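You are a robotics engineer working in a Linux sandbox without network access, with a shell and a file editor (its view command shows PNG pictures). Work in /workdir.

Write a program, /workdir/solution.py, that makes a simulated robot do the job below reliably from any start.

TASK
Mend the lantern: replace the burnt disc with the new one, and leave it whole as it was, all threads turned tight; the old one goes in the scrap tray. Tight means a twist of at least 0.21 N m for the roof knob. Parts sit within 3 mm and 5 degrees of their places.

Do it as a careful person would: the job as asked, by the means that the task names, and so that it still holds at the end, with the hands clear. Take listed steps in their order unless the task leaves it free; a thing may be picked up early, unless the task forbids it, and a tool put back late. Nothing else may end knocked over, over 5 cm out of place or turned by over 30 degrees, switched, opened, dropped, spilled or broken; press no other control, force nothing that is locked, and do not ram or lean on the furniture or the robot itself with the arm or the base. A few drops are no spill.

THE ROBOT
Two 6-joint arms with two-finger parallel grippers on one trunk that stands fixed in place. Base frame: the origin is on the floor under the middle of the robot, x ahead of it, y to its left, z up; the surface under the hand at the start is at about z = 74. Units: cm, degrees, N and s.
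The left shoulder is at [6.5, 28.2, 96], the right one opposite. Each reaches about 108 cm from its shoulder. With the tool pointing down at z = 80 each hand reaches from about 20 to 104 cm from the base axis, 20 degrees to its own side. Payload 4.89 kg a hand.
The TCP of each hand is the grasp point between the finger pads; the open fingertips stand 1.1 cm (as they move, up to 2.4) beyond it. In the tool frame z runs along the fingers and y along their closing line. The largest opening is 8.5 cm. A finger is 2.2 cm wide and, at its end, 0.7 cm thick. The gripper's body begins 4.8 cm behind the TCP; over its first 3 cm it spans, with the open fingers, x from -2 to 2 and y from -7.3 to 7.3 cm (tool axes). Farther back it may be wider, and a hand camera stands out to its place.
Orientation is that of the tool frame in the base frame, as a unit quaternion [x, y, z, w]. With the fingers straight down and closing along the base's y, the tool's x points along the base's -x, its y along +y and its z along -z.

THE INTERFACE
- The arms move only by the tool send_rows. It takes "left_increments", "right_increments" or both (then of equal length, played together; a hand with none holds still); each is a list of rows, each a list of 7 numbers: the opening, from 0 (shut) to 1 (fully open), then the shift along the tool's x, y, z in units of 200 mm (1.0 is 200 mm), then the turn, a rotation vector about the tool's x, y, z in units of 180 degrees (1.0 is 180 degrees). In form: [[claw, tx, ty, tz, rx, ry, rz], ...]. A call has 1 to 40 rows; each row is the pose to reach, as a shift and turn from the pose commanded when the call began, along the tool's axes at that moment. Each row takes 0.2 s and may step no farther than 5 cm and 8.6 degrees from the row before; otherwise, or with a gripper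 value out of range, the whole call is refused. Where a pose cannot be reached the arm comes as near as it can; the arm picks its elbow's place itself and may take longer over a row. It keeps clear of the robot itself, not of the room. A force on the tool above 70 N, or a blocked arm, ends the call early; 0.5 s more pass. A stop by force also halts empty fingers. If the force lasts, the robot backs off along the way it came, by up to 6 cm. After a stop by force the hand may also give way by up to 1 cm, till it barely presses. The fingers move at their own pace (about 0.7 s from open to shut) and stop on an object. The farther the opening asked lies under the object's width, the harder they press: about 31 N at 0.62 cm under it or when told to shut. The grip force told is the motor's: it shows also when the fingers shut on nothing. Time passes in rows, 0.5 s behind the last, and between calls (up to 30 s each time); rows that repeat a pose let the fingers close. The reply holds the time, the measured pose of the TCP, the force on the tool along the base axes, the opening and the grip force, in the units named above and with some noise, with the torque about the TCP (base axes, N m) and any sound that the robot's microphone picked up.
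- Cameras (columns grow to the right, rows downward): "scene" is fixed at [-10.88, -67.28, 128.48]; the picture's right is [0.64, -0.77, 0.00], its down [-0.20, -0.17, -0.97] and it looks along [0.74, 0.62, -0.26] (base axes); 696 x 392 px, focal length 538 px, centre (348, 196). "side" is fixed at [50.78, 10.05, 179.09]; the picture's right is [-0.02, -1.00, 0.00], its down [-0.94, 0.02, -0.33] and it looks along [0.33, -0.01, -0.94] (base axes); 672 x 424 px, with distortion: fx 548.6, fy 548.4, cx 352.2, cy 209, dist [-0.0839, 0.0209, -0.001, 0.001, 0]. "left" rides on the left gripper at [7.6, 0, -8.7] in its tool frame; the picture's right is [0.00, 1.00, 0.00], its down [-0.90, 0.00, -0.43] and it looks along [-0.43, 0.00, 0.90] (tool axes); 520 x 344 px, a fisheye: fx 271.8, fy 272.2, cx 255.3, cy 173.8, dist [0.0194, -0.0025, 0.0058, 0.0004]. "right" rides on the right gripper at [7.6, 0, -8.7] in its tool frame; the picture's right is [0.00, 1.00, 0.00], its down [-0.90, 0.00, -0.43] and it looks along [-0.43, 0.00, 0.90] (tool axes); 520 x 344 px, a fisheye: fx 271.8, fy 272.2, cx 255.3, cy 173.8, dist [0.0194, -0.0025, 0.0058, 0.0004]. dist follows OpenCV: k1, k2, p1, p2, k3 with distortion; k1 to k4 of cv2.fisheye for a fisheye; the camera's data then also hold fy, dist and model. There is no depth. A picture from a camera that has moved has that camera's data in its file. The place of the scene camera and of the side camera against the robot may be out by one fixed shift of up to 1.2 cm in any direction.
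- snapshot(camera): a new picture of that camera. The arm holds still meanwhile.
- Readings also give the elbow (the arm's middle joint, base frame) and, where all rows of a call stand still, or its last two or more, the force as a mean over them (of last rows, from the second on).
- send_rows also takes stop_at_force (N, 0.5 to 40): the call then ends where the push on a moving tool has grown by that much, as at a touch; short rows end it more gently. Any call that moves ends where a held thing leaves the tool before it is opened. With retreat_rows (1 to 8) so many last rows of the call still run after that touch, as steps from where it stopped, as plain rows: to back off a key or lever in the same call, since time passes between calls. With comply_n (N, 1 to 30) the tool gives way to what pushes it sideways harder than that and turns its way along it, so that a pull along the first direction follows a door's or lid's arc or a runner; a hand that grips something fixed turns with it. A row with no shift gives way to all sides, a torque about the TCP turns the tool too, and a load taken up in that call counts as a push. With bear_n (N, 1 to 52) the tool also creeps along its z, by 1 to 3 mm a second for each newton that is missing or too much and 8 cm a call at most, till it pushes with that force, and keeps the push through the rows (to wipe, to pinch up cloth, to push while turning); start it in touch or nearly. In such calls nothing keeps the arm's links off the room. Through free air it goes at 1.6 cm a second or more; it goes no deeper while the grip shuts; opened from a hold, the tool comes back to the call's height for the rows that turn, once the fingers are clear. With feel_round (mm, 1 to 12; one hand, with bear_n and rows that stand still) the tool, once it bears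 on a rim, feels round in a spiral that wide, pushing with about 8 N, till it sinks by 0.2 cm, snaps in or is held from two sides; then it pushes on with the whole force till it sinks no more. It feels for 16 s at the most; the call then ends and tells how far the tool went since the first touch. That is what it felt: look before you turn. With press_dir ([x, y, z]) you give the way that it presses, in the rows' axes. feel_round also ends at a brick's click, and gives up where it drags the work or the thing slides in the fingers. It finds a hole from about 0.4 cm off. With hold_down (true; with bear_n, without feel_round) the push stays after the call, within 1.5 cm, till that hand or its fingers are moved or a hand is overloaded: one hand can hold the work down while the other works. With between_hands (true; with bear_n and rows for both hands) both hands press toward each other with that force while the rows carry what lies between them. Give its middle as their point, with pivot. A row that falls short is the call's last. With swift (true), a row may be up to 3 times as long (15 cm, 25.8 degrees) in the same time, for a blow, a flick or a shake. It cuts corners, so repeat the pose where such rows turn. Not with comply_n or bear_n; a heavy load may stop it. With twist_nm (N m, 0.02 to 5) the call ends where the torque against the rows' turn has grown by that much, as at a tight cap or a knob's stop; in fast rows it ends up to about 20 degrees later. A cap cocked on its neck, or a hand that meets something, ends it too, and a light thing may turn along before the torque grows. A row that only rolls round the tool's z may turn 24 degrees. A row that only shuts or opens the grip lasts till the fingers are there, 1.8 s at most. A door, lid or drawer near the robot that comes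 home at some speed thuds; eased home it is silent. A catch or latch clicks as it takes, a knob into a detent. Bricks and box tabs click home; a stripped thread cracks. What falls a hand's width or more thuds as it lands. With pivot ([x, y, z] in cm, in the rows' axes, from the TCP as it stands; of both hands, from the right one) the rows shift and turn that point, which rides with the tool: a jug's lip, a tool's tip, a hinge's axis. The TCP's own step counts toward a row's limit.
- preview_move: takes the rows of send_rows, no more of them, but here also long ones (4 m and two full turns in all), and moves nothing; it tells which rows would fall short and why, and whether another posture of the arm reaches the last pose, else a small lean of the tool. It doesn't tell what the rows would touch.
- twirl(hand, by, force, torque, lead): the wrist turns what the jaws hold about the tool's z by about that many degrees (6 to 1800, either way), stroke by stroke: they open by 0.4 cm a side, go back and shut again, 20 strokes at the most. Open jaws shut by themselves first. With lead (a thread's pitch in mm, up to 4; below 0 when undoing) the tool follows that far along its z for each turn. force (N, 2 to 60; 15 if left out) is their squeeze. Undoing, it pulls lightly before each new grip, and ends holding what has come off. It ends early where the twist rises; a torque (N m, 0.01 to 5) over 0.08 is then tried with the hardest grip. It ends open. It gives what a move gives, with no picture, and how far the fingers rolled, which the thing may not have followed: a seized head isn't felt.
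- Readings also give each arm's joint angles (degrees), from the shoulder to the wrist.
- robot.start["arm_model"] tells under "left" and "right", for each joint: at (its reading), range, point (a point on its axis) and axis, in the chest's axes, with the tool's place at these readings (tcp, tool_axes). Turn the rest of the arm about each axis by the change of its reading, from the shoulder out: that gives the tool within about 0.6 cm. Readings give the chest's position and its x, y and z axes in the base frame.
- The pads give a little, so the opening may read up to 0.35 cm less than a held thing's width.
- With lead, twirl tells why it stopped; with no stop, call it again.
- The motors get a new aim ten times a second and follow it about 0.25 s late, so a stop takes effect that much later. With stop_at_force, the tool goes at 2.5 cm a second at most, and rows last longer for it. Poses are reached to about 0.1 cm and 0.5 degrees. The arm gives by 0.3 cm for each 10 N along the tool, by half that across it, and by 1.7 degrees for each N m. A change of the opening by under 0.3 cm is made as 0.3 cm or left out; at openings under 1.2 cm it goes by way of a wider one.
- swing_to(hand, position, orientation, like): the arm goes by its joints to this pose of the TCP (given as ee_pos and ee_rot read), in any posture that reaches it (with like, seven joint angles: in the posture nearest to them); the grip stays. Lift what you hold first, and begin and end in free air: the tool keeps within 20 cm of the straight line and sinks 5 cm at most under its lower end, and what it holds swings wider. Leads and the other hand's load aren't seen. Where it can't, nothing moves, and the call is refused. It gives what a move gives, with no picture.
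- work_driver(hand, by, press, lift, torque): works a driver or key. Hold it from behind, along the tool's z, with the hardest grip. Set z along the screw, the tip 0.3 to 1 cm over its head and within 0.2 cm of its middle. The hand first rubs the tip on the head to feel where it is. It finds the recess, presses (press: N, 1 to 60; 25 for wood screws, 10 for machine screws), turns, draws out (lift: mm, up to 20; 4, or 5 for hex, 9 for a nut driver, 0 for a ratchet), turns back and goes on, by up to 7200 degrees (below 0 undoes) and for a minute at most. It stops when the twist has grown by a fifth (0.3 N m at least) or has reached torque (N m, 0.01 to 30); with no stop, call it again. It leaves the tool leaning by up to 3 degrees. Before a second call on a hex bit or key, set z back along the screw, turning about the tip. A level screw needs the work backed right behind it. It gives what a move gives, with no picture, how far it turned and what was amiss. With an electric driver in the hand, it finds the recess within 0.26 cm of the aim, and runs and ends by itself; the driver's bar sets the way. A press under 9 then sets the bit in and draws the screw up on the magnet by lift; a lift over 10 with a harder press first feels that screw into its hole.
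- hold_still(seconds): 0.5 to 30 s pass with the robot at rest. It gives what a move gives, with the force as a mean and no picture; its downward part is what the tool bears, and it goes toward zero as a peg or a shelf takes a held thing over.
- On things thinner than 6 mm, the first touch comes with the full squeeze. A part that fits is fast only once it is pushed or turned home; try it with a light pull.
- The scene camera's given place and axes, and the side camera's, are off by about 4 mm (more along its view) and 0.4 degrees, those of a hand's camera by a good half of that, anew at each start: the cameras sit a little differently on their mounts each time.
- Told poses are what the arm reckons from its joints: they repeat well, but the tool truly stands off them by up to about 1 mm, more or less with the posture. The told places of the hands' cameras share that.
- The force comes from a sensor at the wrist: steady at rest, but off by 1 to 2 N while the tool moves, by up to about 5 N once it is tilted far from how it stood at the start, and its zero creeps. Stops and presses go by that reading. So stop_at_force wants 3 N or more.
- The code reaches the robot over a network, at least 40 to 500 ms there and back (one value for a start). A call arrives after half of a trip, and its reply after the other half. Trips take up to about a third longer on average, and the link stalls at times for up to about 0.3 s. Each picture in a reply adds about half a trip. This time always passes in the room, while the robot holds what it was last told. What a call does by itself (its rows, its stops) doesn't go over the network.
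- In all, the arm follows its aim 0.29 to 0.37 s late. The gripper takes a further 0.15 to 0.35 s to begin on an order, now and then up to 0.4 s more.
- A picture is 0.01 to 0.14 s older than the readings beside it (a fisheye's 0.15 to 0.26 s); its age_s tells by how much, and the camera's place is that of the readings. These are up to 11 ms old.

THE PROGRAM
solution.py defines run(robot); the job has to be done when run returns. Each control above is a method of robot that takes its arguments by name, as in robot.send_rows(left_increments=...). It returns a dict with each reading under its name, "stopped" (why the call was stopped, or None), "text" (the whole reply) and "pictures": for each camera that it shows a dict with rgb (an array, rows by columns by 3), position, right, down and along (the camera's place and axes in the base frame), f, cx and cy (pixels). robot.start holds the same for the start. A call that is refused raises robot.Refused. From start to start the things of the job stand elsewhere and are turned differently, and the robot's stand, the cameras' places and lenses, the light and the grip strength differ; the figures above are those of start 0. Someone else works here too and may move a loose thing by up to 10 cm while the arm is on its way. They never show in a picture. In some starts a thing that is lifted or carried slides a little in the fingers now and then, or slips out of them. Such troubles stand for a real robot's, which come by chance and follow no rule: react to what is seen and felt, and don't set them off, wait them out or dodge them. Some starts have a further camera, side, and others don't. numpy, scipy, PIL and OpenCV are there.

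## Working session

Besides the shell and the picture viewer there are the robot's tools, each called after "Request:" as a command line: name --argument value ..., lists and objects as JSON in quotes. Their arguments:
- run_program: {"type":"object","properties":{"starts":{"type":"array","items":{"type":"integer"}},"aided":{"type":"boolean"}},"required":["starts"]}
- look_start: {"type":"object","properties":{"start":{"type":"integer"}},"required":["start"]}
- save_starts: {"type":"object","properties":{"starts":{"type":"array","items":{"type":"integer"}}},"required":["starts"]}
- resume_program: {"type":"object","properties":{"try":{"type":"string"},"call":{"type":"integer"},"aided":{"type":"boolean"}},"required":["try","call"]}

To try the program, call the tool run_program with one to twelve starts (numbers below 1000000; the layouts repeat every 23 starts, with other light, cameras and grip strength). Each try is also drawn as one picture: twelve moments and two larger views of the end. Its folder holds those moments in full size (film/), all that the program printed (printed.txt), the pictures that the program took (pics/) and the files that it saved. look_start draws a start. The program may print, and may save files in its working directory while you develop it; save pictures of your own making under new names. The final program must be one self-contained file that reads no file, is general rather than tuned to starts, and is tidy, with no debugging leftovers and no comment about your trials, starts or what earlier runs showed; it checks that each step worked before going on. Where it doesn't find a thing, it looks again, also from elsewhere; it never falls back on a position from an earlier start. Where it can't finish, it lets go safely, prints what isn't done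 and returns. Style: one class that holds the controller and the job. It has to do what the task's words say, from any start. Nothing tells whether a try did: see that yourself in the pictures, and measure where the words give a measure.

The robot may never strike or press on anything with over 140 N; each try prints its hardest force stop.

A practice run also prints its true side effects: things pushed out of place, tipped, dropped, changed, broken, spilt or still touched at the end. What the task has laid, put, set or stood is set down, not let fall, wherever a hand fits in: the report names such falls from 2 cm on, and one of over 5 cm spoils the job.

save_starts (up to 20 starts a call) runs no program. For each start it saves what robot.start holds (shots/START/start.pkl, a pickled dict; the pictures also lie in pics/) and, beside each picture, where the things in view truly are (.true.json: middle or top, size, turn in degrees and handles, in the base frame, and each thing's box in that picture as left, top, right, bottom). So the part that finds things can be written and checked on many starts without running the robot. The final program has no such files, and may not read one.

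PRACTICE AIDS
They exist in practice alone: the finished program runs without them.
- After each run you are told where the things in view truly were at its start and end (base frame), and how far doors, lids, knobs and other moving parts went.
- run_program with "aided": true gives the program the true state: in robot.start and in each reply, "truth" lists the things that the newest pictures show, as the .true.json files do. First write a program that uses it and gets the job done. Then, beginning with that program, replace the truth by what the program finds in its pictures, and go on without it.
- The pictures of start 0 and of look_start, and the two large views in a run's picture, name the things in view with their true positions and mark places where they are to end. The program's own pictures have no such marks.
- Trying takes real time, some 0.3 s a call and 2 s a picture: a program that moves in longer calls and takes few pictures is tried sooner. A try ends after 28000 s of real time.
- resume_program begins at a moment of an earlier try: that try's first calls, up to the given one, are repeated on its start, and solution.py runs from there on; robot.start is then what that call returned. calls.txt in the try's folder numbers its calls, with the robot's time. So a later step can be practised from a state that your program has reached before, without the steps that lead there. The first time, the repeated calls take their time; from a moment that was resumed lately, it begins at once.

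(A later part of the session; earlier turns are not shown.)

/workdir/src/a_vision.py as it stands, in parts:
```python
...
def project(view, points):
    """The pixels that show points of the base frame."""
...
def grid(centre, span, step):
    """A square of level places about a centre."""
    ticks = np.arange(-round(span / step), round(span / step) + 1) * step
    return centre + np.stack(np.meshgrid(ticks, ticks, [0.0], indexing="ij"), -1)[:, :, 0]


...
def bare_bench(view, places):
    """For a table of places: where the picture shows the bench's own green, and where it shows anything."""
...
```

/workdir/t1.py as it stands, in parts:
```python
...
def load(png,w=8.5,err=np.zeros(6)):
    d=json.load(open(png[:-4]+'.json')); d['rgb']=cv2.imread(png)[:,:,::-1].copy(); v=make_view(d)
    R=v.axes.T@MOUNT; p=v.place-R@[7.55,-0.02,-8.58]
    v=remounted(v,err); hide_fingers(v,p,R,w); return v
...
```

```bash
cd /workdir && cat shots/0/pics/*side*.true.json 2>/dev/null | head -c 5000; ls shots/0 shots/0/pics; python3 -c "
import pickle
d=pickle.load(open('shots/0/start.pkl','rb'))
print(d.keys()); print(d['arm_model']); print(d['text'])
"; cat summ.py
```

```text
{"time_s": 0.0, "things": [{"name": "new disc", "centre": [83.5, 6.6, 74.9], "size": [12.2, 12.2, 1.8], "yaw": -160.0, "tilt": 0, "foot_top_z": [74.0, 75.8], "box": [334, 202, 395, 260]}, {"name": "large louvre", "centre": [86.0, 25.0, 81.1], "size": [10.6, 10.6, 2.6], "yaw": -90.0, "tilt": 0, "foot_top_z": [79.8, 82.4], "box": [258, 220, 294, 237]}, {"name": "medium louvre", "centre": [86.0, 25.0, 83.7], "size": [8.8, 8.8, 2.6], "yaw": -90.0, "tilt": 0, "foot_top_z": [82.4, 85.0]}, {"name": "small louvre", "centre": [86.0, 25.0, 86.3], "size": [7.0, 7.0, 2.6], "yaw": -90.0, "tilt": 0, "foot_top_z": [85.0,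 87.6]}, {"name": "lantern globe", "centre": [86.0, 25.0, 83.0], "size": [12.4, 12.4, 9.5], "yaw": -90.0, "tilt": 0, "foot_top_z": [78.3, 87.8], "box": [244, 210, 301, 244]}, {"name": "lantern roof", "centre": [86.0, 25.0, 89.1], "size": [14.8, 14.8, 2.6], "yaw": -90.0, "tilt": 0, "foot_top_z": [87.8, 90.4], "box": [220, 158, 304, 236]}, {"name": "roof knob", "centre": [86.0, 25.0, 91.5], "size": [3.2, 3.2, 2.2], "yaw": -90.0, "tilt": 0, "foot_top_z": [90.4, 92.6], "box": [249, 179, 268, 198]}, {"name": "burnt disc", "centre": [86.0, 25.0, 78.9], "size": [12.2, 12.2, 1.8], "yaw": -90.0, "tilt": 0, "foot_top_z": [78.0, 79.8], "box": [246, 212, 301, 244]}, {"name": "scrap tray", "top": [91.0, -13.5, 74.4], "size": [16.4, 16.4], "yaw": -90.0}]}shots/0:
pics
start.pkl

shots/0/pics:
000_left.json
000_left.png
000_left.true.json
000_right.json
000_right.png
000_right.true.json
000_scene.json
000_scene.png
000_scene.true.json
000_side.json
000_side.png
000_side.true.json
dict_keys(['stopped', 'text', 'time_s', 'left_ee_pos', 'left_ee_rot', 'left_force', 'left_wrist_torque', 'left_grip_width', 'left_finger_force', 'left_joint angles', 'left_elbow', 'right_ee_pos', 'right_ee_rot', 'right_force', 'right_wrist_torque', 'right_grip_width', 'right_finger_force', 'right_joint angles', 'right_elbow', 'chest position', 'chest axes', 'pictures', 'arm_model'])
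{'left': {'at': [-1.99, -1.1, 0.01, 84.23, 83.09, 89.93, -1.8], 'range': [[-170.0, 170.0], [-95.0, 112.0], [0.0, 0.0], [2.0, 164.0], [-66.0, 273.0], [-170.0, 170.0], [-175.0, 175.0]], 'point': [[6.0, 42.0, 0.0], [6.48, 28.21, 0.0], [6.48, 28.21, 0.0], [5.21, 41.27, 42.49], [44.1, 42.63, 47.18], [44.55, 29.93, 47.18], [54.53, 30.27, 37.17]], 'axis': [[0.0, 0.0, -1.0], [-0.0348, 0.9994, 0.0], [0.0, 0.0, 0.0], [-0.0348, 0.9994, 0.0], [0.0348, -0.9994, 0.0], [0.9994, 0.0348, -0.0007], [0.0007, 0.0012, 1.0]], 'slides': [False, False, False, False, False, False, False], 'tcp': [54.52, 30.25, 22.97], 'tool_axes': [[-1.0, -0.0034, 0.0007], [-0.0034, 1.0, -0.0012], [-0.0007, -0.0012, -1.0]]}, 'right': {'at': [15.26, 5.79, 0.0, 80.44, 86.32, 89.91, 15.38], 'range': [[-170.0, 170.0], [-95.0, 112.0], [0.0, 0.0], [2.0, 164.0], [-66.0, 273.0], [-170.0, 170.0], [-175.0, 175.0]], 'point': [[6.0, -42.0, 0.0], [2.37, -28.69, 0.0], [2.37, -28.69, 0.0], [9.95, -40.2, 42.28], [47.68, -29.9, 44.86], [44.34, -17.65, 44.86], [54.0, -15.0, 34.88]], 'axis': [[0.0, 0.0, 1.0], [-0.2632, 0.9647, 0.0], [0.0, 0.0, 0.0], [-0.2632, 0.9647, 0.0], [0.2632, -0.9647, 0.0], [-0.9647, -0.2632, -0.0016], [0.0011, 0.002, -1.0]], 'slides': [False, False, False, False, False, False, False], 'tcp': [54.01, -14.97, 20.68], 'tool_axes': [[-1.0, 0.0021, -0.0011], [0.0021, 1.0, 0.002], [0.0011, 0.002, -1.0]]}}
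time_s: 0.0
left_ee_pos: [54.51, 30.24, 118.97]
left_ee_rot: [-0.002, 1.0, -0.001, 0.0]
left_force: [-0.2, -0.2, 0.3]
left_wrist_torque: [0.03, -0.02, 0.0]
left_grip_width: 8.53
left_finger_force: 0.1
left_joint angles: [-2.0, -1.1, 0.0, 84.2, 83.1, 89.9, -1.8]
left_elbow: [5.2, 41.32, 138.49]
right_ee_pos: [54.0, -14.97, 116.68]
right_ee_rot: [0.001, 1.0, 0.001, 0.001]
right_force: [-0.1, 0.2, 0.1]
right_wrist_torque: [-0.03, -0.02, 0.0]
right_grip_width: 8.53
right_finger_force: 0.1
right_joint angles: [15.3, 5.8, 0.0, 80.4, 86.3, 89.9, 15.4]
right_elbow: [9.9, -40.19, 138.28]
chest position: [0.01, -0.01, 96.02]
chest axes: [[1.0, 0.0, 0.0], [0.0, 1.0, 0.0], [0.0, 0.0, 1.0]]
import json,glob,pickle,sys
for s in sorted(int(p.split('/')[1]) for p in glob.glob('shots/*')):
    th={}
    for f in glob.glob(f'shots/{s}/pics/*.true.json'):
        for t in json.load(open(f))['things']: th[t['name']]=t
    st=pickle.load(open(f'shots/{s}/start.pkl','rb'))
    print(s, list(st['pictures'].keys()), 'L',st['left_ee_pos'],'R',st['right_ee_pos'], st['chest position'] if 'chest position' in st else '')
    for n,t in th.items():
        print('    ',n,t.get('centre',t.get('top')),t['size'],t['yaw'],t.get('foot_top_z'))
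```

View /workdir/start0/pics/000_side.png

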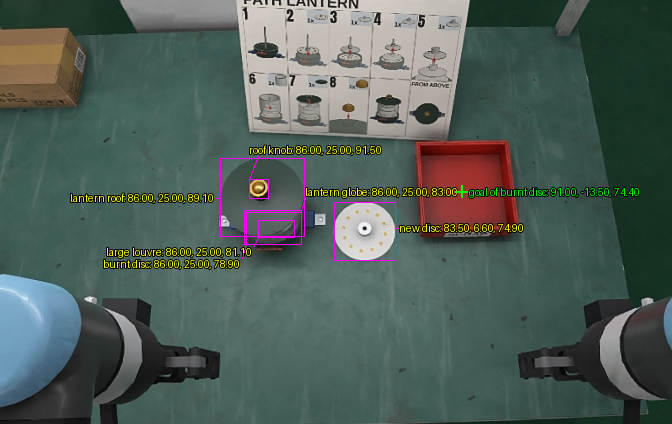

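View /workdir/start0/pics/000_scene.png

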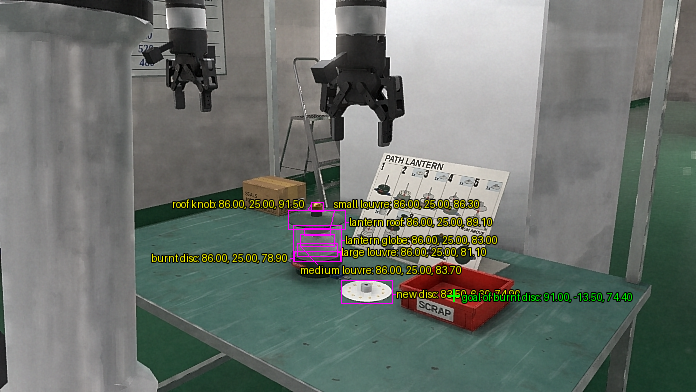

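```bash
cd /workdir && python3 - <<'E'
import json,glob,pickle
for s in range(20):
    th={}
    for f in glob.glob(f'shots/{s}/pics/*.true.json'):
        for t in json.load(open(f))['things']: th[t['name']]=t
    st=pickle.load(open(f'shots/{s}/start.pkl','rb'))
    g=lambda n:(th[n].get('centre',th[n].get('top'))[:2],th[n]['yaw']) if n in th else None
    print(s,'L',st['left_ee_pos'],'R',st['right_ee_pos'],st['chest position'],'lant',g('lantern roof'),'new',g('new disc'),'tray',g('scrap tray'),[n for n in th if n not in ('lantern roof','new disc','scrap tray','roof knob','lantern globe','burnt disc') and 'louvre' not in n], [round(x,1) for x in st['left_joint angles']])
E
cat sheet.py crop.py; cat runs/006_start0/printed.txt | head -80; cat runs/008_start0/printed.txt | cut -c1-260 | head -90
```

```text
0 L [54.51, 30.24, 118.97] R [54.0, -14.97, 116.68] [0.01, -0.01, 96.02] lant ([86.0, 25.0], -90.0) new ([83.5, 6.6], -160.0) tray ([91.0, -13.5], -90.0) [] [-2.0, -1.1, 0.0, 84.2, 83.1, 89.9, -1.8]
1 L [64.42, 37.01, 110.37] R [52.98, -18.34, 119.69] [-0.01, 0.0, 95.99] lant ([86.0, 20.0], -90.0) new ([63.7, 18.1], -159.0) tray ([91.0, -18.5], -90.0) [] [-8.4, 10.9, 0.0, 83.8, 94.6, 90.0, -8.5]
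2 L [48.41, 36.47, 120.72] R [60.6, -19.28, 110.54] [0.01, -0.0, 96.02] lant ([86.0, 20.0], -90.0) new ([68.4, 13.5], -111.0) tray ([91.0, -18.5], -90.0) [] [-10.9, -10.8, 0.0, 90.3, 79.6, 89.9, -10.8]
3 L [45.88, 32.03, 119.9] R [53.92, -15.26, 110.27] [-0.01, 0.0, 96.01] lant ([86.0, 20.0], -90.0) new ([73.3, 5.8], -76.0) tray ([91.0, -18.5], -90.0) [] [-5.0, -13.3, 0.0, 93.4, 80.2, 90.0, -4.9]
4 L [51.24, 22.72, 113.74] R [52.5, -19.56, 113.31] [-0.0, -0.0, 95.98] lant ([86.0, 15.0], -90.0) new ([92.6, -5.1], -170.0) tray ([91.0, -23.5], -90.0) [] [7.3, -2.5, 0.0, 93.3, 90.7, 90.0, 7.2]
5 L [55.84, 30.02, 115.11] R [53.41, -17.3, 114.26] [-0.02, 0.02, 96.03] lant ([86.0, 15.0], -90.0) new ([90.8, -1.2], 136.0) tray ([91.0, -23.5], -90.0) [] [-1.7, 0.4, 0.0, 88.4, 88.8, 90.0, -1.6]
6 L [60.36, 37.56, 112.59] R [54.48, -13.14, 114.23] [-0.01, -0.0, 96.0] lant ([86.0, 25.0], -90.0) new ([97.7, 7.1], -92.0) tray ([91.0, -13.5], -90.0) [] [-9.5, 5.0, 0.0, 87.2, 92.2, 90.0, -9.6]
7 L [47.58, 29.73, 115.49] R [55.58, -21.85, 117.19] [0.02, -0.0, 96.01] lant ([86.0, 20.0], -90.0) new ([76.6, 0.3], -86.0) tray ([91.0, -18.5], -90.0) [] [-1.5, -10.8, 0.0, 97.9, 87.2, 90.0, -1.5]
8 L [52.1, 20.78, 110.55] R [54.33, -13.99, 114.77] [0.01, -0.0, 96.0] lant ([86.0, 15.0], -90.0) new ([67.0, 2.7], -151.0) tray ([91.0, -23.5], -90.0) [] [9.4, -0.1, 0.0, 95.5, 95.4, 90.0, 9.2]
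9 L [52.84, 44.49, 114.67] R [54.84, -11.68, 114.59] [-0.01, -0.01, 96.01] lant ([86.0, 30.0], -90.0) new ([84.8, 10.2], -108.0) tray ([91.0, -8.5], -90.0) [] [-19.7, -5.8, 0.0, 94.9, 89.2, 89.9, -19.9]
10 L [50.28, 24.79, 120.77] R [52.44, -19.81, 120.42] [-0.01, 0.0, 96.01] lant ([86.0, 20.0], -90.0) new ([79.6, 4.3], -13.0) tray ([91.0, -18.5], -90.0) [] [4.8, -4.2, 0.0, 84.5, 80.3, 90.0, 4.8]
11 L [62.66, 27.97, 112.14] R [56.04, -23.89, 118.75] [-0.01, -0.02, 96.03] lant ([86.0, 10.0], -90.0) new ([64.6, 2.2], 174.0) tray ([91.0, -28.5], -90.0) [] [0.6, 10.3, 0.0, 81.9, 92.2, 89.9, 0.7]
12 L [54.56, 32.35, 119.34] R [54.03, -14.85, 111.1] [-0.01, 0.01, 96.0] lant ([86.0, 20.0], -90.0) new ([73.1, 1.8], 71.0) tray ([91.0, -18.5], -90.0) [] [-4.5, -1.7, 0.0, 84.3, 82.6, 89.9, -4.5]
13 L [62.98, 49.59, 112.61] R [45.69, -12.85, 119.86] [-0.02, -0.03, 95.98] lant ([86.0, 25.0], -90.0) new ([89.0, 6.1], -144.0) tray ([91.0, -13.5], -90.0) [] [-21.1, 9.1, 0.0, 82.6, 91.6, 90.0, -21.0]
14 L [47.41, 29.91, 120.32] R [46.03, -11.59, 117.92] [0.0, -0.01, 95.99] lant ([86.0, 20.0], -90.0) new ([72.7, 8.2], 146.0) tray ([91.0, -18.5], -90.0) [] [-1.8, -10.3, 0.0, 90.5, 80.2, 90.0, -1.8]
15 L [51.04, 23.24, 115.22] R [52.62, -19.17, 111.68] [0.0, -0.0, 95.98] lant ([86.0, 20.0], -90.0) new ([88.9, 1.3], -132.0) tray ([91.0, -18.5], -90.0) [] [6.7, -3.1, 0.0, 91.7, 88.6, 90.0, 6.7]
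16 L [58.2, 41.45, 117.77] R [45.52, -13.4, 121.11] [-0.02, -0.01, 96.0] lant ([86.0, 20.0], -90.0) new ([66.1, 7.9], 129.0) tray ([91.0, -18.5], -90.0) [] [-14.3, 1.9, 0.0, 83.0, 84.9, 90.0, -14.3]
17 L [58.05, 31.69, 111.92] R [50.44, -24.44, 120.71] [-0.02, -0.01, 96.01] lant ([86.0, 10.0], -90.0) new ([70.1, -9.1], -127.0) tray ([91.0, -28.5], -90.0) [] [-3.4, 2.9, 0.0, 90.4, 93.4, 90.0, -3.4]
18 L [54.38, 38.06, 110.73] R [52.88, -18.47, 119.09] [-0.02, -0.01, 95.99] lant ([86.0, 20.0], -90.0) new ([76.6, -0.5], -93.0) tray ([91.0, -18.5], -90.0) [] [-11.4, -3.2, 0.0, 98.4, 95.1, 90.0, -11.4]
19 L [49.55, 26.21, 114.56] R [54.21, -14.22, 113.82] [-0.01, 0.0, 96.01] lant ([86.0, 20.0], -90.0) new ([86.6, 0.1], 79.0) tray ([91.0, -18.5], -90.0) [] [3.1, -6.6, 0.0, 95.8, 89.3, 89.9, 3.1]
import sys,cv2,numpy as np
def sheet(files,out,cols=3,w=None):
    ims=[cv2.imread(f) for f in files]
    h0,w0=ims[0].shape[:2]
    w=w or w0; h=int(h0*w/w0)
    T=[]
    for f,im in zip(files,ims):
        im=cv2.resize(im,(w,h),interpolation=cv2.INTER_AREA if w<w0 else cv2.INTER_CUBIC)
        cv2.putText(im,f[-32:],(3,14),cv2.FONT_HERSHEY_SIMPLEX,0.45,(0,255,255),1)
        T.append(im)
    while len(T)%cols: T.append(np.zeros_like(T[0]))
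    cv2.imwrite(out,np.vstack([np.hstack(T[i:i+cols]) for i in range(0,len(T),cols)]))
if __name__=='__main__':
    sheet(sys.argv[4:],sys.argv[1],int(sys.argv[2]),int(sys.argv[3]))
import sys,cv2,numpy as np
# crop.py out cols file:x0,y0,x1,y1 ...
out=sys.argv[1]; cols=int(sys.argv[2]); T=[]
for a in sys.argv[3:]:
    f,b=a.split(':'); x0,y0,x1,y1=map(int,b.split(','))
    im=cv2.imread(f)[y0:y1,x0:x1]; k=min(640/im.shape[1],520/im.shape[0])
    im=cv2.resize(im,None,fx=k,fy=k,interpolation=cv2.INTER_CUBIC); t=np.zeros((520,640,3),np.uint8); t[:min(520,im.shape[0]),:min(640,im.shape[1])]=im[:520,:640]; T.append(t)
while len(T)%cols: T.append(np.zeros_like(T[0]))
cv2.imwrite(out,np.vstack([np.hstack(T[i:i+cols]) for i in range(0,len(T),cols)]))
up t 276.9 [ 79.8   25.02 102.96] z [ 0.003 -0.003 -1.   ] yaw 89.7 F [0.1, -0.3, -1.8] T [0.03, 0.09, -0.01] w 0.44 28.9 None
   T lantern globe [85.8, 24.8, 97.8] -91.0 0
 t 280.9 [ 79.92  65.93 103.11] z [-0.     0.003 -1.   ] yaw 90.2 F [0.6, -0.4, -0.6] T [0.04, 0.16, 0.0] w 0.44 28.4 None
   T lantern globe [86.0, 65.8, 97.9] -91.0 0
 t 283.7 [79.9  66.02 84.94] z [-0.     0.003 -1.   ] yaw 90.2 F [0.6, -0.3, -0.8] T [0.04, 0.16, 0.0] w 0.44 28.1 None
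   T lantern globe [85.9, 65.9, 79.7] -91.0 0
 t 285.8 [79.92 66.01 83.96] z [ 0.001  0.001 -1.   ] yaw 89.8 F [0.9, -0.2, 1.2] T [0.12, 0.09, 0.0] w 0.44 28.9 stopped in row 6 (left hand): the force on the tool changed by as much as was asked; the commanded pose now lies on the row's line, as far along as the tool got
   T lantern globe [85.9, 65.9, 79.7] -91.0 0
   T lantern globe [85.9, 65.8, 78.7] -91.0 0
 t 301.6 [85.25 25.02 90.25] z [ 0.497  0.001 -0.868] yaw -0.3 F [0.2, -0.1, 0.3] T [0.01, 0.02, -0.01] w 4.24 0.0 None
small touch t 304.3 [85.3  24.99 88.1 ] z [ 0.502  0.002 -0.865] yaw 0.4 F [0.3, -0.2, 1.5] T [0.07, 0.02, 0.02] w 4.24 0.2 stopped in row 9 (left hand): the force on the tool changed by as much as was asked; the commanded pose now lies on the row's line, as far along as the tool got
[86.04  24.99  86.218]
grip t 307.2 [85.27 25.07 88.62] z [ 0.504  0.002 -0.864] yaw 0.4 F [-0.7, 1.8, 4.7] T [0.1, 0.07, 0.04] w 2.39 30.9 None
   T small louvre [86.0, 24.9, 86.3] -90.0 0
up t 311.2 [85.32 24.94 96.32] z [ 0.499 -0.002 -0.867] yaw -0.1 F [0.4, -0.2, -0.4] T [0.02, 0.04, -0.01] w 2.39 30.5 None
   T small louvre [86.0, 24.8, 94.0] -90.0 0
 t 315.9 [71.25 59.96 78.57] z [ 0.5   -0.002 -0.866] yaw 0.0 F [1.0, -0.3, 0.4] T [0.03, 0.16, 0.0] w 2.39 30.9 None
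down t 317.8 [71.3  60.01 77.62] z [ 0.5   -0.002 -0.866] yaw 0.0 F [0.5, -0.3, 1.5] T [0.06, 0.08, 0.03] w 2.39 30.8 stopped in row 6 (left hand): the force on the tool changed by as much as was asked; the commanded pose now lies on the row's line, as far along as the tool got
   T small louvre [72.1, 59.8, 76.2] -90.0 0
   T small louvre [72.1, 59.9, 75.3] -90.0 0
 t 331.2 [85.33 25.01 87.71] z [ 0.504  0.    -0.864] yaw -0.0 F [0.9, -0.3, 0.3] T [0.04, 0.1, 0.02] w 4.29 0.2 None
medium touch t 334.0 [85.26 25.03 85.62] z [ 0.493  0.002 -0.87 ] yaw -0.0 F [0.4, -0.3, 1.6] T [0.02, 0.08, 0.01] w 4.32 0.4 stopped in row 10 (left hand): the force on the tool changed by as much as was asked; the commanded pose now lies on the row's line, as far along as the tool got
[86.    25.03  83.738]
grip t 336.9 [85.27 25.08 86.04] z [ 0.495  0.002 -0.869] yaw -0.0 F [0.0, 0.3, 4.0] T [0.12, 0.1, 0.05] w 2.39 30.4 None
   T medium louvre [86.0, 24.9, 83.7] -90.0 0
up t 342.0 [85.24 24.96 96.47] z [ 0.497 -0.003 -0.868] yaw 0.3 F [0.7, -0.5, -0.3] T [0.07, 0.08, 0.0] w 2.39 31.1 None
   T medium louvre [86.0, 24.8, 94.1] -90.0 0
 t 346.6 [59.31 50.03 78.67] z [ 0.502  0.002 -0.865] yaw -0.0 F [0.7, -0.4, 0.5] T [0.04, 0.14, 0.02] w 2.39 30.4 None
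down t 348.5 [59.25 49.98 77.62] z [ 0.504  0.    -0.864] yaw -0.0 F [0.9, -0.3, 1.3] T [0.03, 0.13, 0.01] w 2.39 30.4 stopped in row 6 (left hand): the force on the tool changed by as much as was asked; the commanded pose now lies on the row's line, as far along as the tool got
   T medium louvre [60.1, 50.0, 76.3] -91.0 0
   T medium louvre [60.1, 49.9, 75.3] -91.0 0
 t 362.7 [85.22 24.93 85.14] z [ 0.499 -0.    -0.867] yaw -0.5 F [1.0, -0.3, 0.9] T [0.02, 0.16, 0.01] w 4.32 0.0 None
large touch t 365.4 [85.27 25.1  83.08] z [ 0.502  0.    -0.865] yaw -0.0 F [0.1, 0.0, 1.8] T [0.01, 0.12, 0.02] w 4.32 0.2 stopped in row 10 (left hand): the force on the tool changed by as much as was asked; the commanded pose now lies on the row's line, as far along as the tool got
[86.01  25.1   81.198]
grip t 368.3 [85.27 25.09 83.47] z [ 0.502 -0.002 -0.865] yaw 0.0 F [-0.1, -0.3, 3.9] T [0.05, 0.08, 0.01] w 2.39 31.1 None
   T large louvre [86.0, 24.9, 81.1] -90.0 0
up t 374.5 [85.24 25.   96.51] z [ 0.502 -0.002 -0.865] yaw 0.0 F [0.7, 0.1, -0.4] T [-0.01, 0.09, -0.03] w 2.39 30.3 None
   T large louvre [86.0, 24.8, 94.2] -90.0 0
 t 378.1 [69.09 33.04 78.61] z [ 0.499 -0.002 -0.867] yaw 0.0 F [0.0, -0.1, 0.0] T [0.03, 0.03, 0.0] w 2.39 30.9 None
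down t 379.9 [69.23 33.08 77.66] z [ 0.5   -0.002 -0.866] yaw 0.0 F [0.8, -0.5, 1.6] T [0.02, 0.06, -0.01] w 2.39 31.2 stopped in row 6 (left hand): the force on the tool changed by as much as was asked; the commanded pose now lies on the row's line, as far along as the tool got
   T large louvre [69.9, 32.9, 76.3] -90.0 0
   T large louvre [70.0, 33.0, 75.3] -90.0 0
 t 394.6 [85.31 25.02 82.54] z [ 0.504 -0.001 -0.864] yaw 0.2 F [0.6, -0.2, 0.7] T [0.02, 0.11, 0.01] w 4.32 0.1 None
burnt touch t 396.6 [85.28 25.03 81.5 ] z [ 0.504  0.002 -0.864] yaw -0.0 F [-0.5, -0.6, 0.6] T [0.06, 0.05, 0.0] w 4.32 0.1 stopped in row 6 (left hand): the force on the tool changed by as much as was asked; the commanded pose now lies on the row's line, as far along as the tool got
[86.02  25.03  79.618]
grip t 399.2 [85.29 25.08 81.75] z [ 0.499 -0.003 -0.867] yaw -0.3 F [1.0, 0.5, 0.8] T [0.1, 0.08, 0.03] w 2.6 30.6 None
   T burnt disc [86.0, 24.9, 78.9] -90.0 0
up t 406.1 [85.24 24.9  96.75] z [ 0.497  0.003 -0.868] yaw 0.2 F [1.2, 0.0, -1.0] T [-0.01, 0.14, -0.02] w 2.6 31.1 None
   T burnt disc [85.9, 24.8, 93.9] -90.0 0
 t 410.0 [65.21 10.01 78.86] z [ 0.495 -0.    -0.869] yaw 0.4 F [0.5, -0.5, -0.3] T [0.05, 0.11, 0.02] w 2.6 31.0 None
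down t 412.1 [65.27  9.99 77.72] z [ 0.502 -0.001 -0.865] yaw -0.3 F [0.6, -0.4, 1.1] T [-0.02, 0.07, 0.02] w 2.6 31.0 stopped in row 7 (left hand): the force on the tool changed by as much as was asked; the commanded pose now lies on the row's line, as far along as the tool got
   T burnt disc [65.9, 9.9, 76.0] -90.0 0
   T burnt disc [66.0, 9.9, 74.9] -90.0 0
hold t 9.6 [85.95 25.21 92.92] z [-0.002 -0.002 -1.   ] yaw 0.0 F [0.42, -0.66, 0.1] T [0.07, 0.07, 0.0] w 4.32 0.0 
hold t 10.6 [85.95 25.21 92.92] z [-0.002 -0.002 -1.   ] yaw 0.0 F [0.39, -0.72, 0.12] T [0.09, 0.09, 0.0] w 4.32 0.0 
hold t 11.7 [85.95 25.21 92.92] z [-0.002 -0.002 -1.   ] yaw 0.0 F [0.44, -0.72, 0.11] T [0.06, 0.06, 0.0] w 4.32 0.1 
zero t 12.6 [85.95 25.21 92.92] z [-0.002 -0.002 -1.   ] yaw 0.0 F [0.43, -0.7, 0.1] T [0.11, 0.1, 0.0] w 4.32 0.1 
zero t 13.6 [85.95 25.21 92.92] z [-0.002 -0.002 -1.   ] yaw 0.0 F [0.39, -0.72, 0.12] T [0.08, 0.08, -0.01] w 4.32 0.0 
zero t 14.5 [85.95 25.21 92.92] z [-0.002 -0.002 -1.   ] yaw 0.0 F [0.4, -0.72, 0.14] T [0.11, 0.08, 0.0] w 4.32 0.1 
 t 19.1 [85.96 25.2  92.92] z [-0.001  0.002 -1.   ] yaw -150.3 F [0.8, -0.4, 0.1] T [0.06, 0.14, 0.0] w 4.32 0.0 
undo 0 t 23.8 [86.01 25.17 93.05] z [-0.002  0.001 -1.   ] yaw 149.9 F [0.34, -0.4, -4.06] T [0.07, 0.04, -0.02] w 3.07 30.9 
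   back t 28.6 [86.   25.18 93.05] z [-0.003 -0.003 -1.   ] yaw -150.0 F [-0.3, -0.2, 0.7] T [0.0, -0.02, 0.01] w 4.29 0.1 
undo 1 t 33.4 [86.02 25.15 93.16] z [ 0.003 -0.003 -1.   ] yaw 150.2 F [3.6, -2.81, -1.14] T [0.1, 0.06, -0.04] w 3.2 30.8 
 t 34.5 [85.97 25.2  93.56] z [-0.007 -0.002 -1.   ] yaw 150.3 F [4.0, -1.4, -22.0] T [0.05, 0.01, -0.03] w 3.2 30.6 
   T roof knob [86.0, 25.0, 91.7] 151.0 0
down 0.35 t 37.3 [85.99 25.19 93.57] z [-0.015 -0.    -1.   ] yaw 150.3 F [-0.7, -0.6, -1.3] T [0.06, 0.08, -0.01] w 3.2 30.6 stopped in row 5 (left hand): the force on the tool changed by as much
down 0.25 t 39.9 [85.98 25.2  93.57] z [-0.01   0.001 -1.   ] yaw 150.0 F [-5.4, 0.3, 0.2] T [0.06, 0.18, -0.01] w 3.2 30.7 stopped in row 5 (left hand): the force on the tool changed by as much
down 0.15 t 42.5 [85.98 25.19 93.58] z [-0.008  0.002 -1.   ] yaw 149.9 F [-0.9, -0.3, 0.2] T [0.05, 0.04, -0.03] w 3.2 30.7 stopped in row 4 (left hand): the force on the tool changed by as much
down 0 t 45.6 [85.97 25.19 93.58] z [-0.002  0.001 -1.   ] yaw 149.9 F [-1.2, 0.0, -1.8] T [0.07, 0.05, -0.02] w 3.2 31.4 stopped in row 7 (left hand): the force on the tool changed by as much
   T roof knob [86.0, 25.0, 91.7] 150.0 0
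do 0 t 52.8 [85.96 25.11 93.46] z [-0.001 -0.002 -1.   ] yaw -150.1 F [-3.98, -0.87, 3.66] T [0.09, 0.06, 0.03] w 3.2 30.4 
[]
pull t 54.1 [85.96 25.11 93.46] z [-0.001 -0.002 -1.   ] yaw -150.1 F [-0.46, -0.45, 0.55] T [0.11, 0.02, -0.01] w 3.2 31.1 
   T roof knob [86.0, 25.0, 91.6] -150.0 0
   back t 58.9 [85.99 25.14 93.22] z [ 0.001  0.002 -1.   ] yaw 150.0 F [0.6, -0.4, 0.9] T [0.05, 0.09, 0.0] w 4.21 0.1 
do 1 t 64.2 [86.01 25.15 93.13] z [-0.002  0.001 -1.   ] yaw -150.0 F [0.3, -0.51, 0.68] T [-0.18, -0.13, -0.04] w 2.96 31.1 
[]
   back t 68.2 [86.01 25.14 93.13] z [-0.004 -0.001 -1.   ] yaw 149.9 F [-0.1, -0.5, 0.1] T [0.06, 0.01, 0.0] w 4.32 0.1 
do 2 t 69.7 [86.02 25.15 93.14] z [-0.002  0.001 -1.   ] yaw 148.3 F [0.0, -0.2, 0.6] T [0.07, 0.07, -0.1] w 3.17 31.0 stopped in row 3 (left hand): the torque grew by the amount asked; the
['stopped in row 3 (left hand): the torque grew by the amount asked; the commanded pose is now the measured one']
   T roof knob [86.0, 25.0, 91.5] -84.0 0
tight t 71.7 [86.02 25.15 93.14] z [-0.002  0.001 -1.   ] yaw 145.8 F [-0.11, -0.56, 0.38] T [-0.13, 0.18, 0.09] w 3.17 31.0 
tight t 73.7 [86.02 25.15 93.13] z [-0.003 -0.001 -1.   ] yaw 143.0 F [-0.02, -0.6, 0.16] T [0.27, -0.22, 0.12] w 3.17 30.9 
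tight t 75.6 [86.02 25.15 93.13] z [-0.003 -0.001 -1.   ] yaw 140.2 F [0.26, -0.19, 1.09] T [-0.15, 0.28, 0.11] w 3.17 31.2 
tight t 77.5 [86.02 25.15 93.13] z [-0.003 -0.001 -1.   ] yaw 137.2 F [0.19, -0.35, 0.94] T [-0.15, 0.28, 0.13] w 3.17 31.0 
tight t 79.5 [86.02 25.14 93.13] z [-0.002  0.001 -1.   ] yaw 133.9 F [0.57, -0.31, 0.97] T [-0.11, 0.3, 0.18] w 3.17 30.5 
tight t 81.4 [86.02 25.14 93.12] z [-0.003 -0.001 -1.   ] yaw 131.3 F [0.33, -0.79, 0.58] T [0.21, -0.21, 0.26] w 3.17 30.5 
tight t 83.3 [86.02 25.14 93.12] z [-0.003 -0.001 -1.   ] yaw 128.4 F [0.47, -0.14, 0.8] T [0.13, -0.1, 0.24] w 3.17 32.0 
tight t 85.3 [86.02 25.15 93.12] z [-0.002  0.001 -1.   ] yaw 125.5 F [0.43, -0.28, 0.96] T [-0.08, 0.34, 0.21] w 3.17 30.5 
```

```bash
cd /workdir && python3 sheet.py v/a.png 4 480 $(for s in 1 2 3 4 5 6 7 8 9 10 11 12; do echo shots/$s/pics/000_side.png; done)
```

```text
(no output)
```

View /workdir/v/a.png

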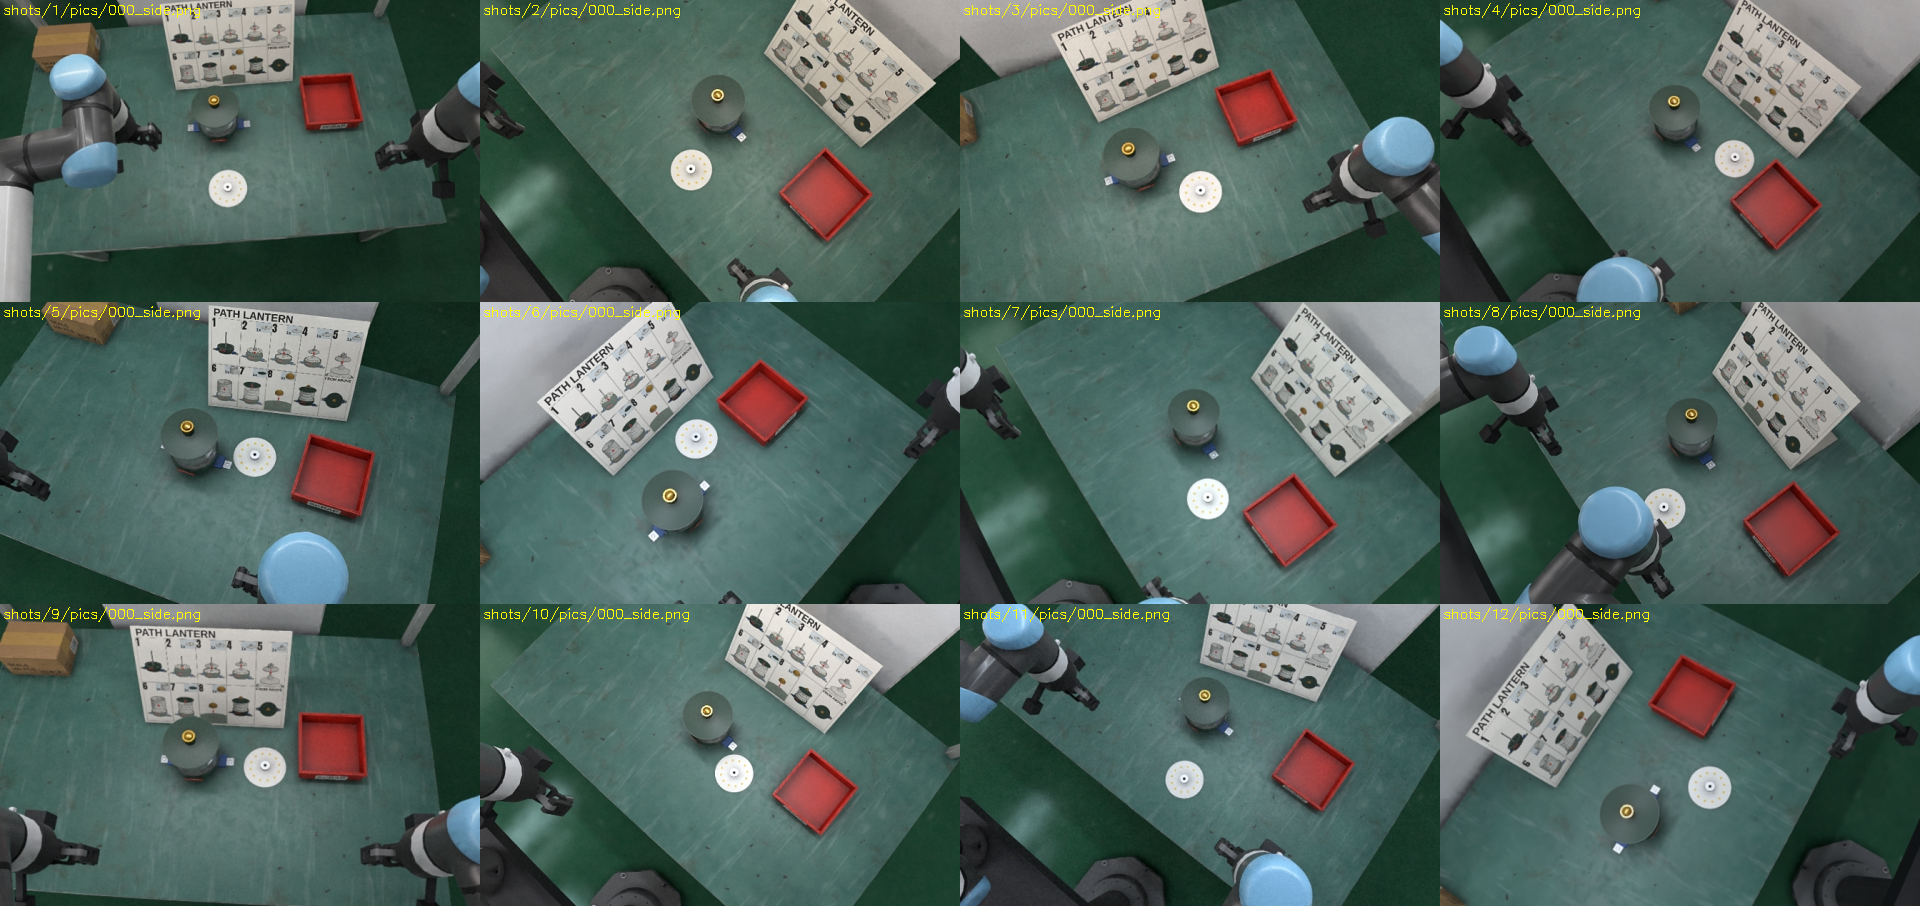

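```bash
cd /workdir && cat c1.py | head -60; cat runs/009_start0/printed.txt | cut -c1-330 | head -14; grep -n "feel" -A2 runs/007_start0/printed.txt | cut -c1-420
```

```text
import pickle, numpy as np
from scipy.spatial.transform import Rotation as Rot
np.set_printoptions(precision=3,suppress=True,linewidth=160)
for s in range(20):
    st=pickle.load(open(f'shots/{s}/start.pkl','rb'))
    o=[]
    for h in ('left','right'):
        p=np.array(st[h+'_ee_pos']); R=Rot.from_quat(st[h+'_ee_rot']).as_matrix(); c=st['pictures'][h]
        o+= [R.T@(c['position']-p), R.T@c['along']]
    c=st['pictures']['left']
    print(s,*o,c['f'],c['cx'],c['cy'],c['rgb'].shape[:2],c.get('model'))
 t 82.6 [86.04 25.12 93.15] z [-0.002  0.001 -1.   ] yaw 121.4 F [0.38, -0.34, 0.37] T [0.05, 0.07, 0.0] w 4.81 0.1 the twist at the wrist rose to the torque asked for
['fingers rolled: 17.0', 'strokes: 2', 'stopped: the twist at the wrist rose to the torque asked for']
   T roof knob [86.0, 25.0, 91.5] -119.0 0
grip t 85.7 [86.04 25.12 93.15] z [-0.002  0.001 -1.   ] yaw 120.6 F [-0.05, -0.22, 0.53] T [0.05, -0.22, 0.11] w 3.07 30.8 
yaw 115.6 [0.46, 0.27, 0.26, 0.2] [-0.05, 0.34] 3.07 []
yaw 110.7 [0.44, 0.27, 0.22, 0.17] [-0.01, 0.23] 3.17 []
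yaw 105.5 [0.37, 0.21, 0.18, 0.16] [0.1, -0.23] 3.17 []
   T roof knob [86.0, 25.0, 91.5] -125.0 0
yaw 100.6 [0.28, 0.14, 0.11, 0.1] [0.03, -0.07] 3.2 []
yaw 95.4 [0.06, 0.02, 0.0, -0.04] [0.11, -0.18] 3.17 []
yaw 90.2 [0.12, 0.1, -0.07, -0.09] [-0.01, 0.12] 3.12 []
   T roof knob [86.0, 25.0, 91.5] -125.0 0
yaw 84.9 [-0.01, -0.1, -0.2, -0.19] [0.1, -0.23] 3.07 []
yaw 80.0 [-0.18, -0.21, -0.2, -0.23] [0.06, -0.37] 2.96 []
49:feel 0.3,0.4 t 475.3 [85.27 25.23 93.44] z [ 0.513 -0.005 -0.858] yaw 0.0 F [-0.15, -0.36, 5.78] T [-0.03, 0.04, 0.0] w 2.39 30.7 stopped in row 4 (left hand): it sank and bears again, or is held from
50-['the left tool went since the first touch: [-0.28, -0.1, -1.61]', 'stopped in row 4 (left hand): it sank and bears again, or is held from two sides; the commanded pose is now the measured one']
51-   T large louvre [86.1, 25.1, 91.1] -90.0 1
--
56:feel -0.4,0.15 t 493.8 [85.28 25.19 87.56] z [ 0.509 -0.008 -0.861] yaw -0.1 F [0.4, -0.42, 2.3] T [-0.02, 0.11, -0.02] w 2.39 30.8 
57-['the left tool went since the first touch: [0.39, 0.08, -7.53]']
58-   T large louvre [86.1, 25.0, 85.2] -90.0 1
```

```bash
cd /workdir && cat > t2.py <<'E'
from t1 import *
T=[]
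for s in range(20):
    v=load(f'shots/{s}/pics/000_left.png')
    G=grid(np.array([80,20,74.]),60,1.0)
    bare,seen=bare_bench(v,G)
    px=project(v,G); im=v.rgb[:,:,::-1].copy().astype(np.uint8)
    for u in px[seen&~bare]: cv2.circle(im,tuple(np.round(u).astype(int)),1,(0,0,255),-1)
    cv2.putText(im,f'{s} {v.bench.round()}',(3,14),cv2.FONT_HERSHEY_SIMPLEX,0.45,(0,255,255),1)
    T.append(cv2.resize(im,(390,258),interpolation=cv2.INTER_AREA))
cv2.imwrite('v/a.png',np.vstack([np.hstack(T[i:i+5]) for i in (0,5,10,15)]))
E
python3 t2.py
```

```text
(no output)
```

View /workdir/v/a.png

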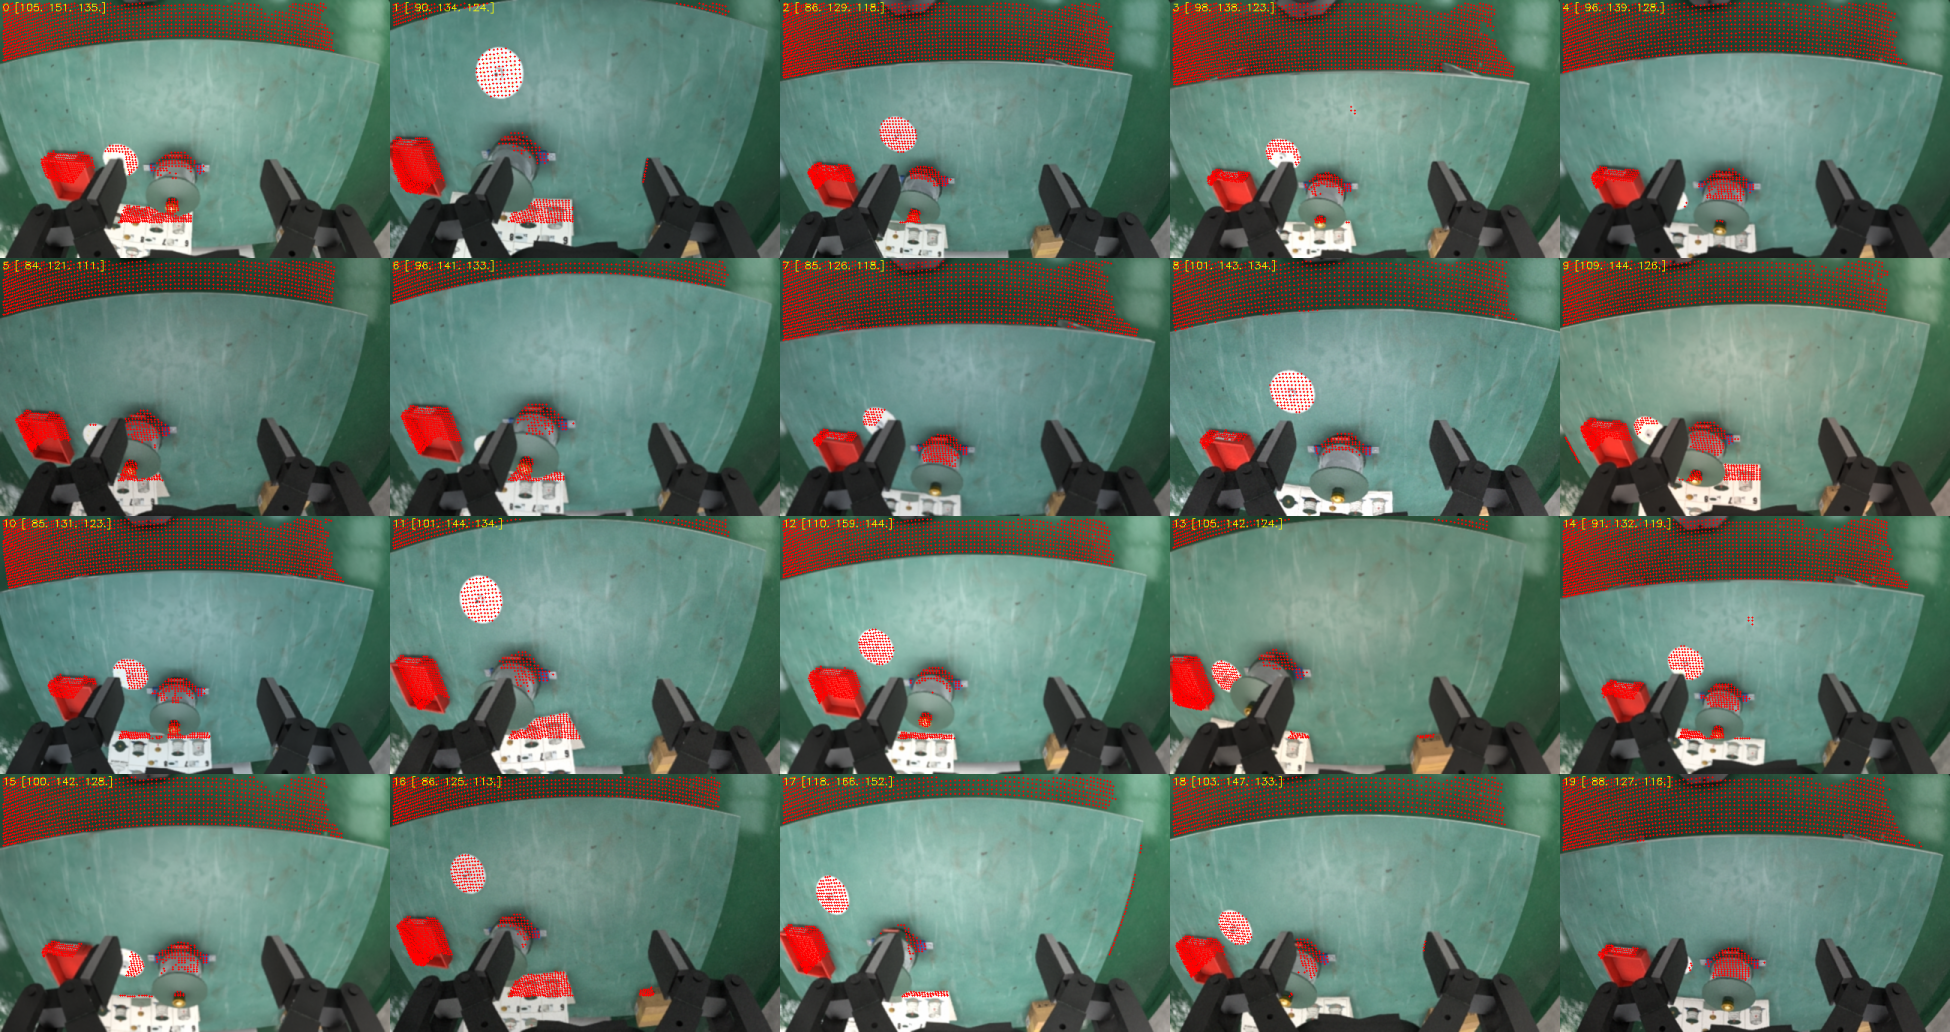

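```bash
cd /workdir && grep -n "err0" *.py; cat dims.py | head -50; cat runs/008_start0/calls.txt | head -20
```

```text
dims.py:37:    np.save('err0.npy',x[:6])
dims2.py:2:err=np.load('err0.npy')
t1.py:17:    err=np.load('err0.npy'); P=lantern_parts(); T=[]
from vis import *
import json,glob,sys
np.set_printoptions(precision=3,suppress=True,linewidth=160)
def load(png):
    d=json.load(open(png[:-4]+'.json')); d['rgb']=cv2.imread(png)[:,:,::-1].copy(); return make_view(d)
def circ(c,r,h,a): return np.array(c)+np.stack([r*np.cos(a),r*np.sin(a),h+0*a],-1)
def edges(v,c,r,h,a,W):
    uv=project(v,circ(c,r,h,a)); t=project(v,circ(c,r,h,a+0.01))-uv; t/=np.linalg.norm(t,axis=1)[:,None]; n=np.stack([t[:,1],-t[:,0]],1)
    s=np.arange(-W-.5,W+.51,0.25)
    pr=sample(cv2.GaussianBlur(v.rgb,(0,0),0.6),uv[:,None]+s[None,:,None]*n[:,None],cv2.INTER_CUBIC)
    g=np.linalg.norm(pr[:,4:]-pr[:,:-4],axis=2); i=g.argmax(1); ok=(i>0)&(i<g.shape[1]-1)&(g.max(1)>6)&(uv[:,0]>6)&(uv[:,0]<514)&(uv[:,1]>6)&(uv[:,1]<338)
    return uv+s[2:-2][i][:,None]*n,n,ok
if __name__=='__main__':
    fs=[f for d in ('003','004','005','006') for f in sorted(glob.glob(f'runs/{d}_start0/pics/*left.png'))]
    V=[]
    for f in fs:
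        v=load(f); uv=project(v,circ([83.5,6.6,74],6.1,0,np.linspace(0,6.28,20)))
        if uv[:,0].min()>5 and uv[:,1].min()>5 and uv[:,1].max()<195 and uv[:,0].max()<515: V.append(v)
    print(len(V))
    x=np.array([0,0,0,0,0,0,83.5,6.6,74,6.1,0.45,1.8])
    a=np.linspace(0,2*np.pi,48,endpoint=False)
    for W in (5,3,2,1.5):
        O=[]
        for v in V:
            w=remounted(v,x[:6]); c=x[6:9]
            near=(np.cos(a)*(w.place[0]-c[0])+np.sin(a)*(w.place[1]-c[1]))>6.1
            h=np.where(near,0,0.3)
            O.append((v,h,edges(w,c,x[9],h,a,W),edges(w,c,x[10],x[11],a[::3],min(W,2))))
        def res(x):
            o=[]
            for v,h,(e,n,ok),(e2,n2,ok2) in O:
                w=remounted(v,x[:6])
                o.append(((project(w,circ(x[6:9],x[9],h,a))-e)*n).sum(1)[ok])
                if W<=2: o.append(((project(w,circ(x[6:9],x[10],x[11],a[::3]))-e2)*n2).sum(1)[ok2])
            return np.concatenate(o+[np.full(50,(x[8]-74)*20)])
        r=least_squares(res,x,loss='cauchy',f_scale=0.4); x=r.x; print(x,np.median(abs(r.fun)))
    np.save('err0.npy',x[:6])
1 2.5 s send_rows
2 2.6 s snapshot
3 4.2 s send_rows
4 4.3 s snapshot
5 5.5 s send_rows
6 5.5 s snapshot
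7 6.9 s send_rows
8 8.5 s send_rows
9 9.6 s hold_still
10 10.6 s hold_still
11 11.7 s hold_still
12 12.6 s send_rows
13 13.6 s send_rows
14 14.5 s send_rows
15 19.1 s send_rows
16 23.8 s send_rows
17 24.7 s send_rows
18 28.6 s send_rows
19 33.4 s send_rows
20 34.5 s send_rows
```

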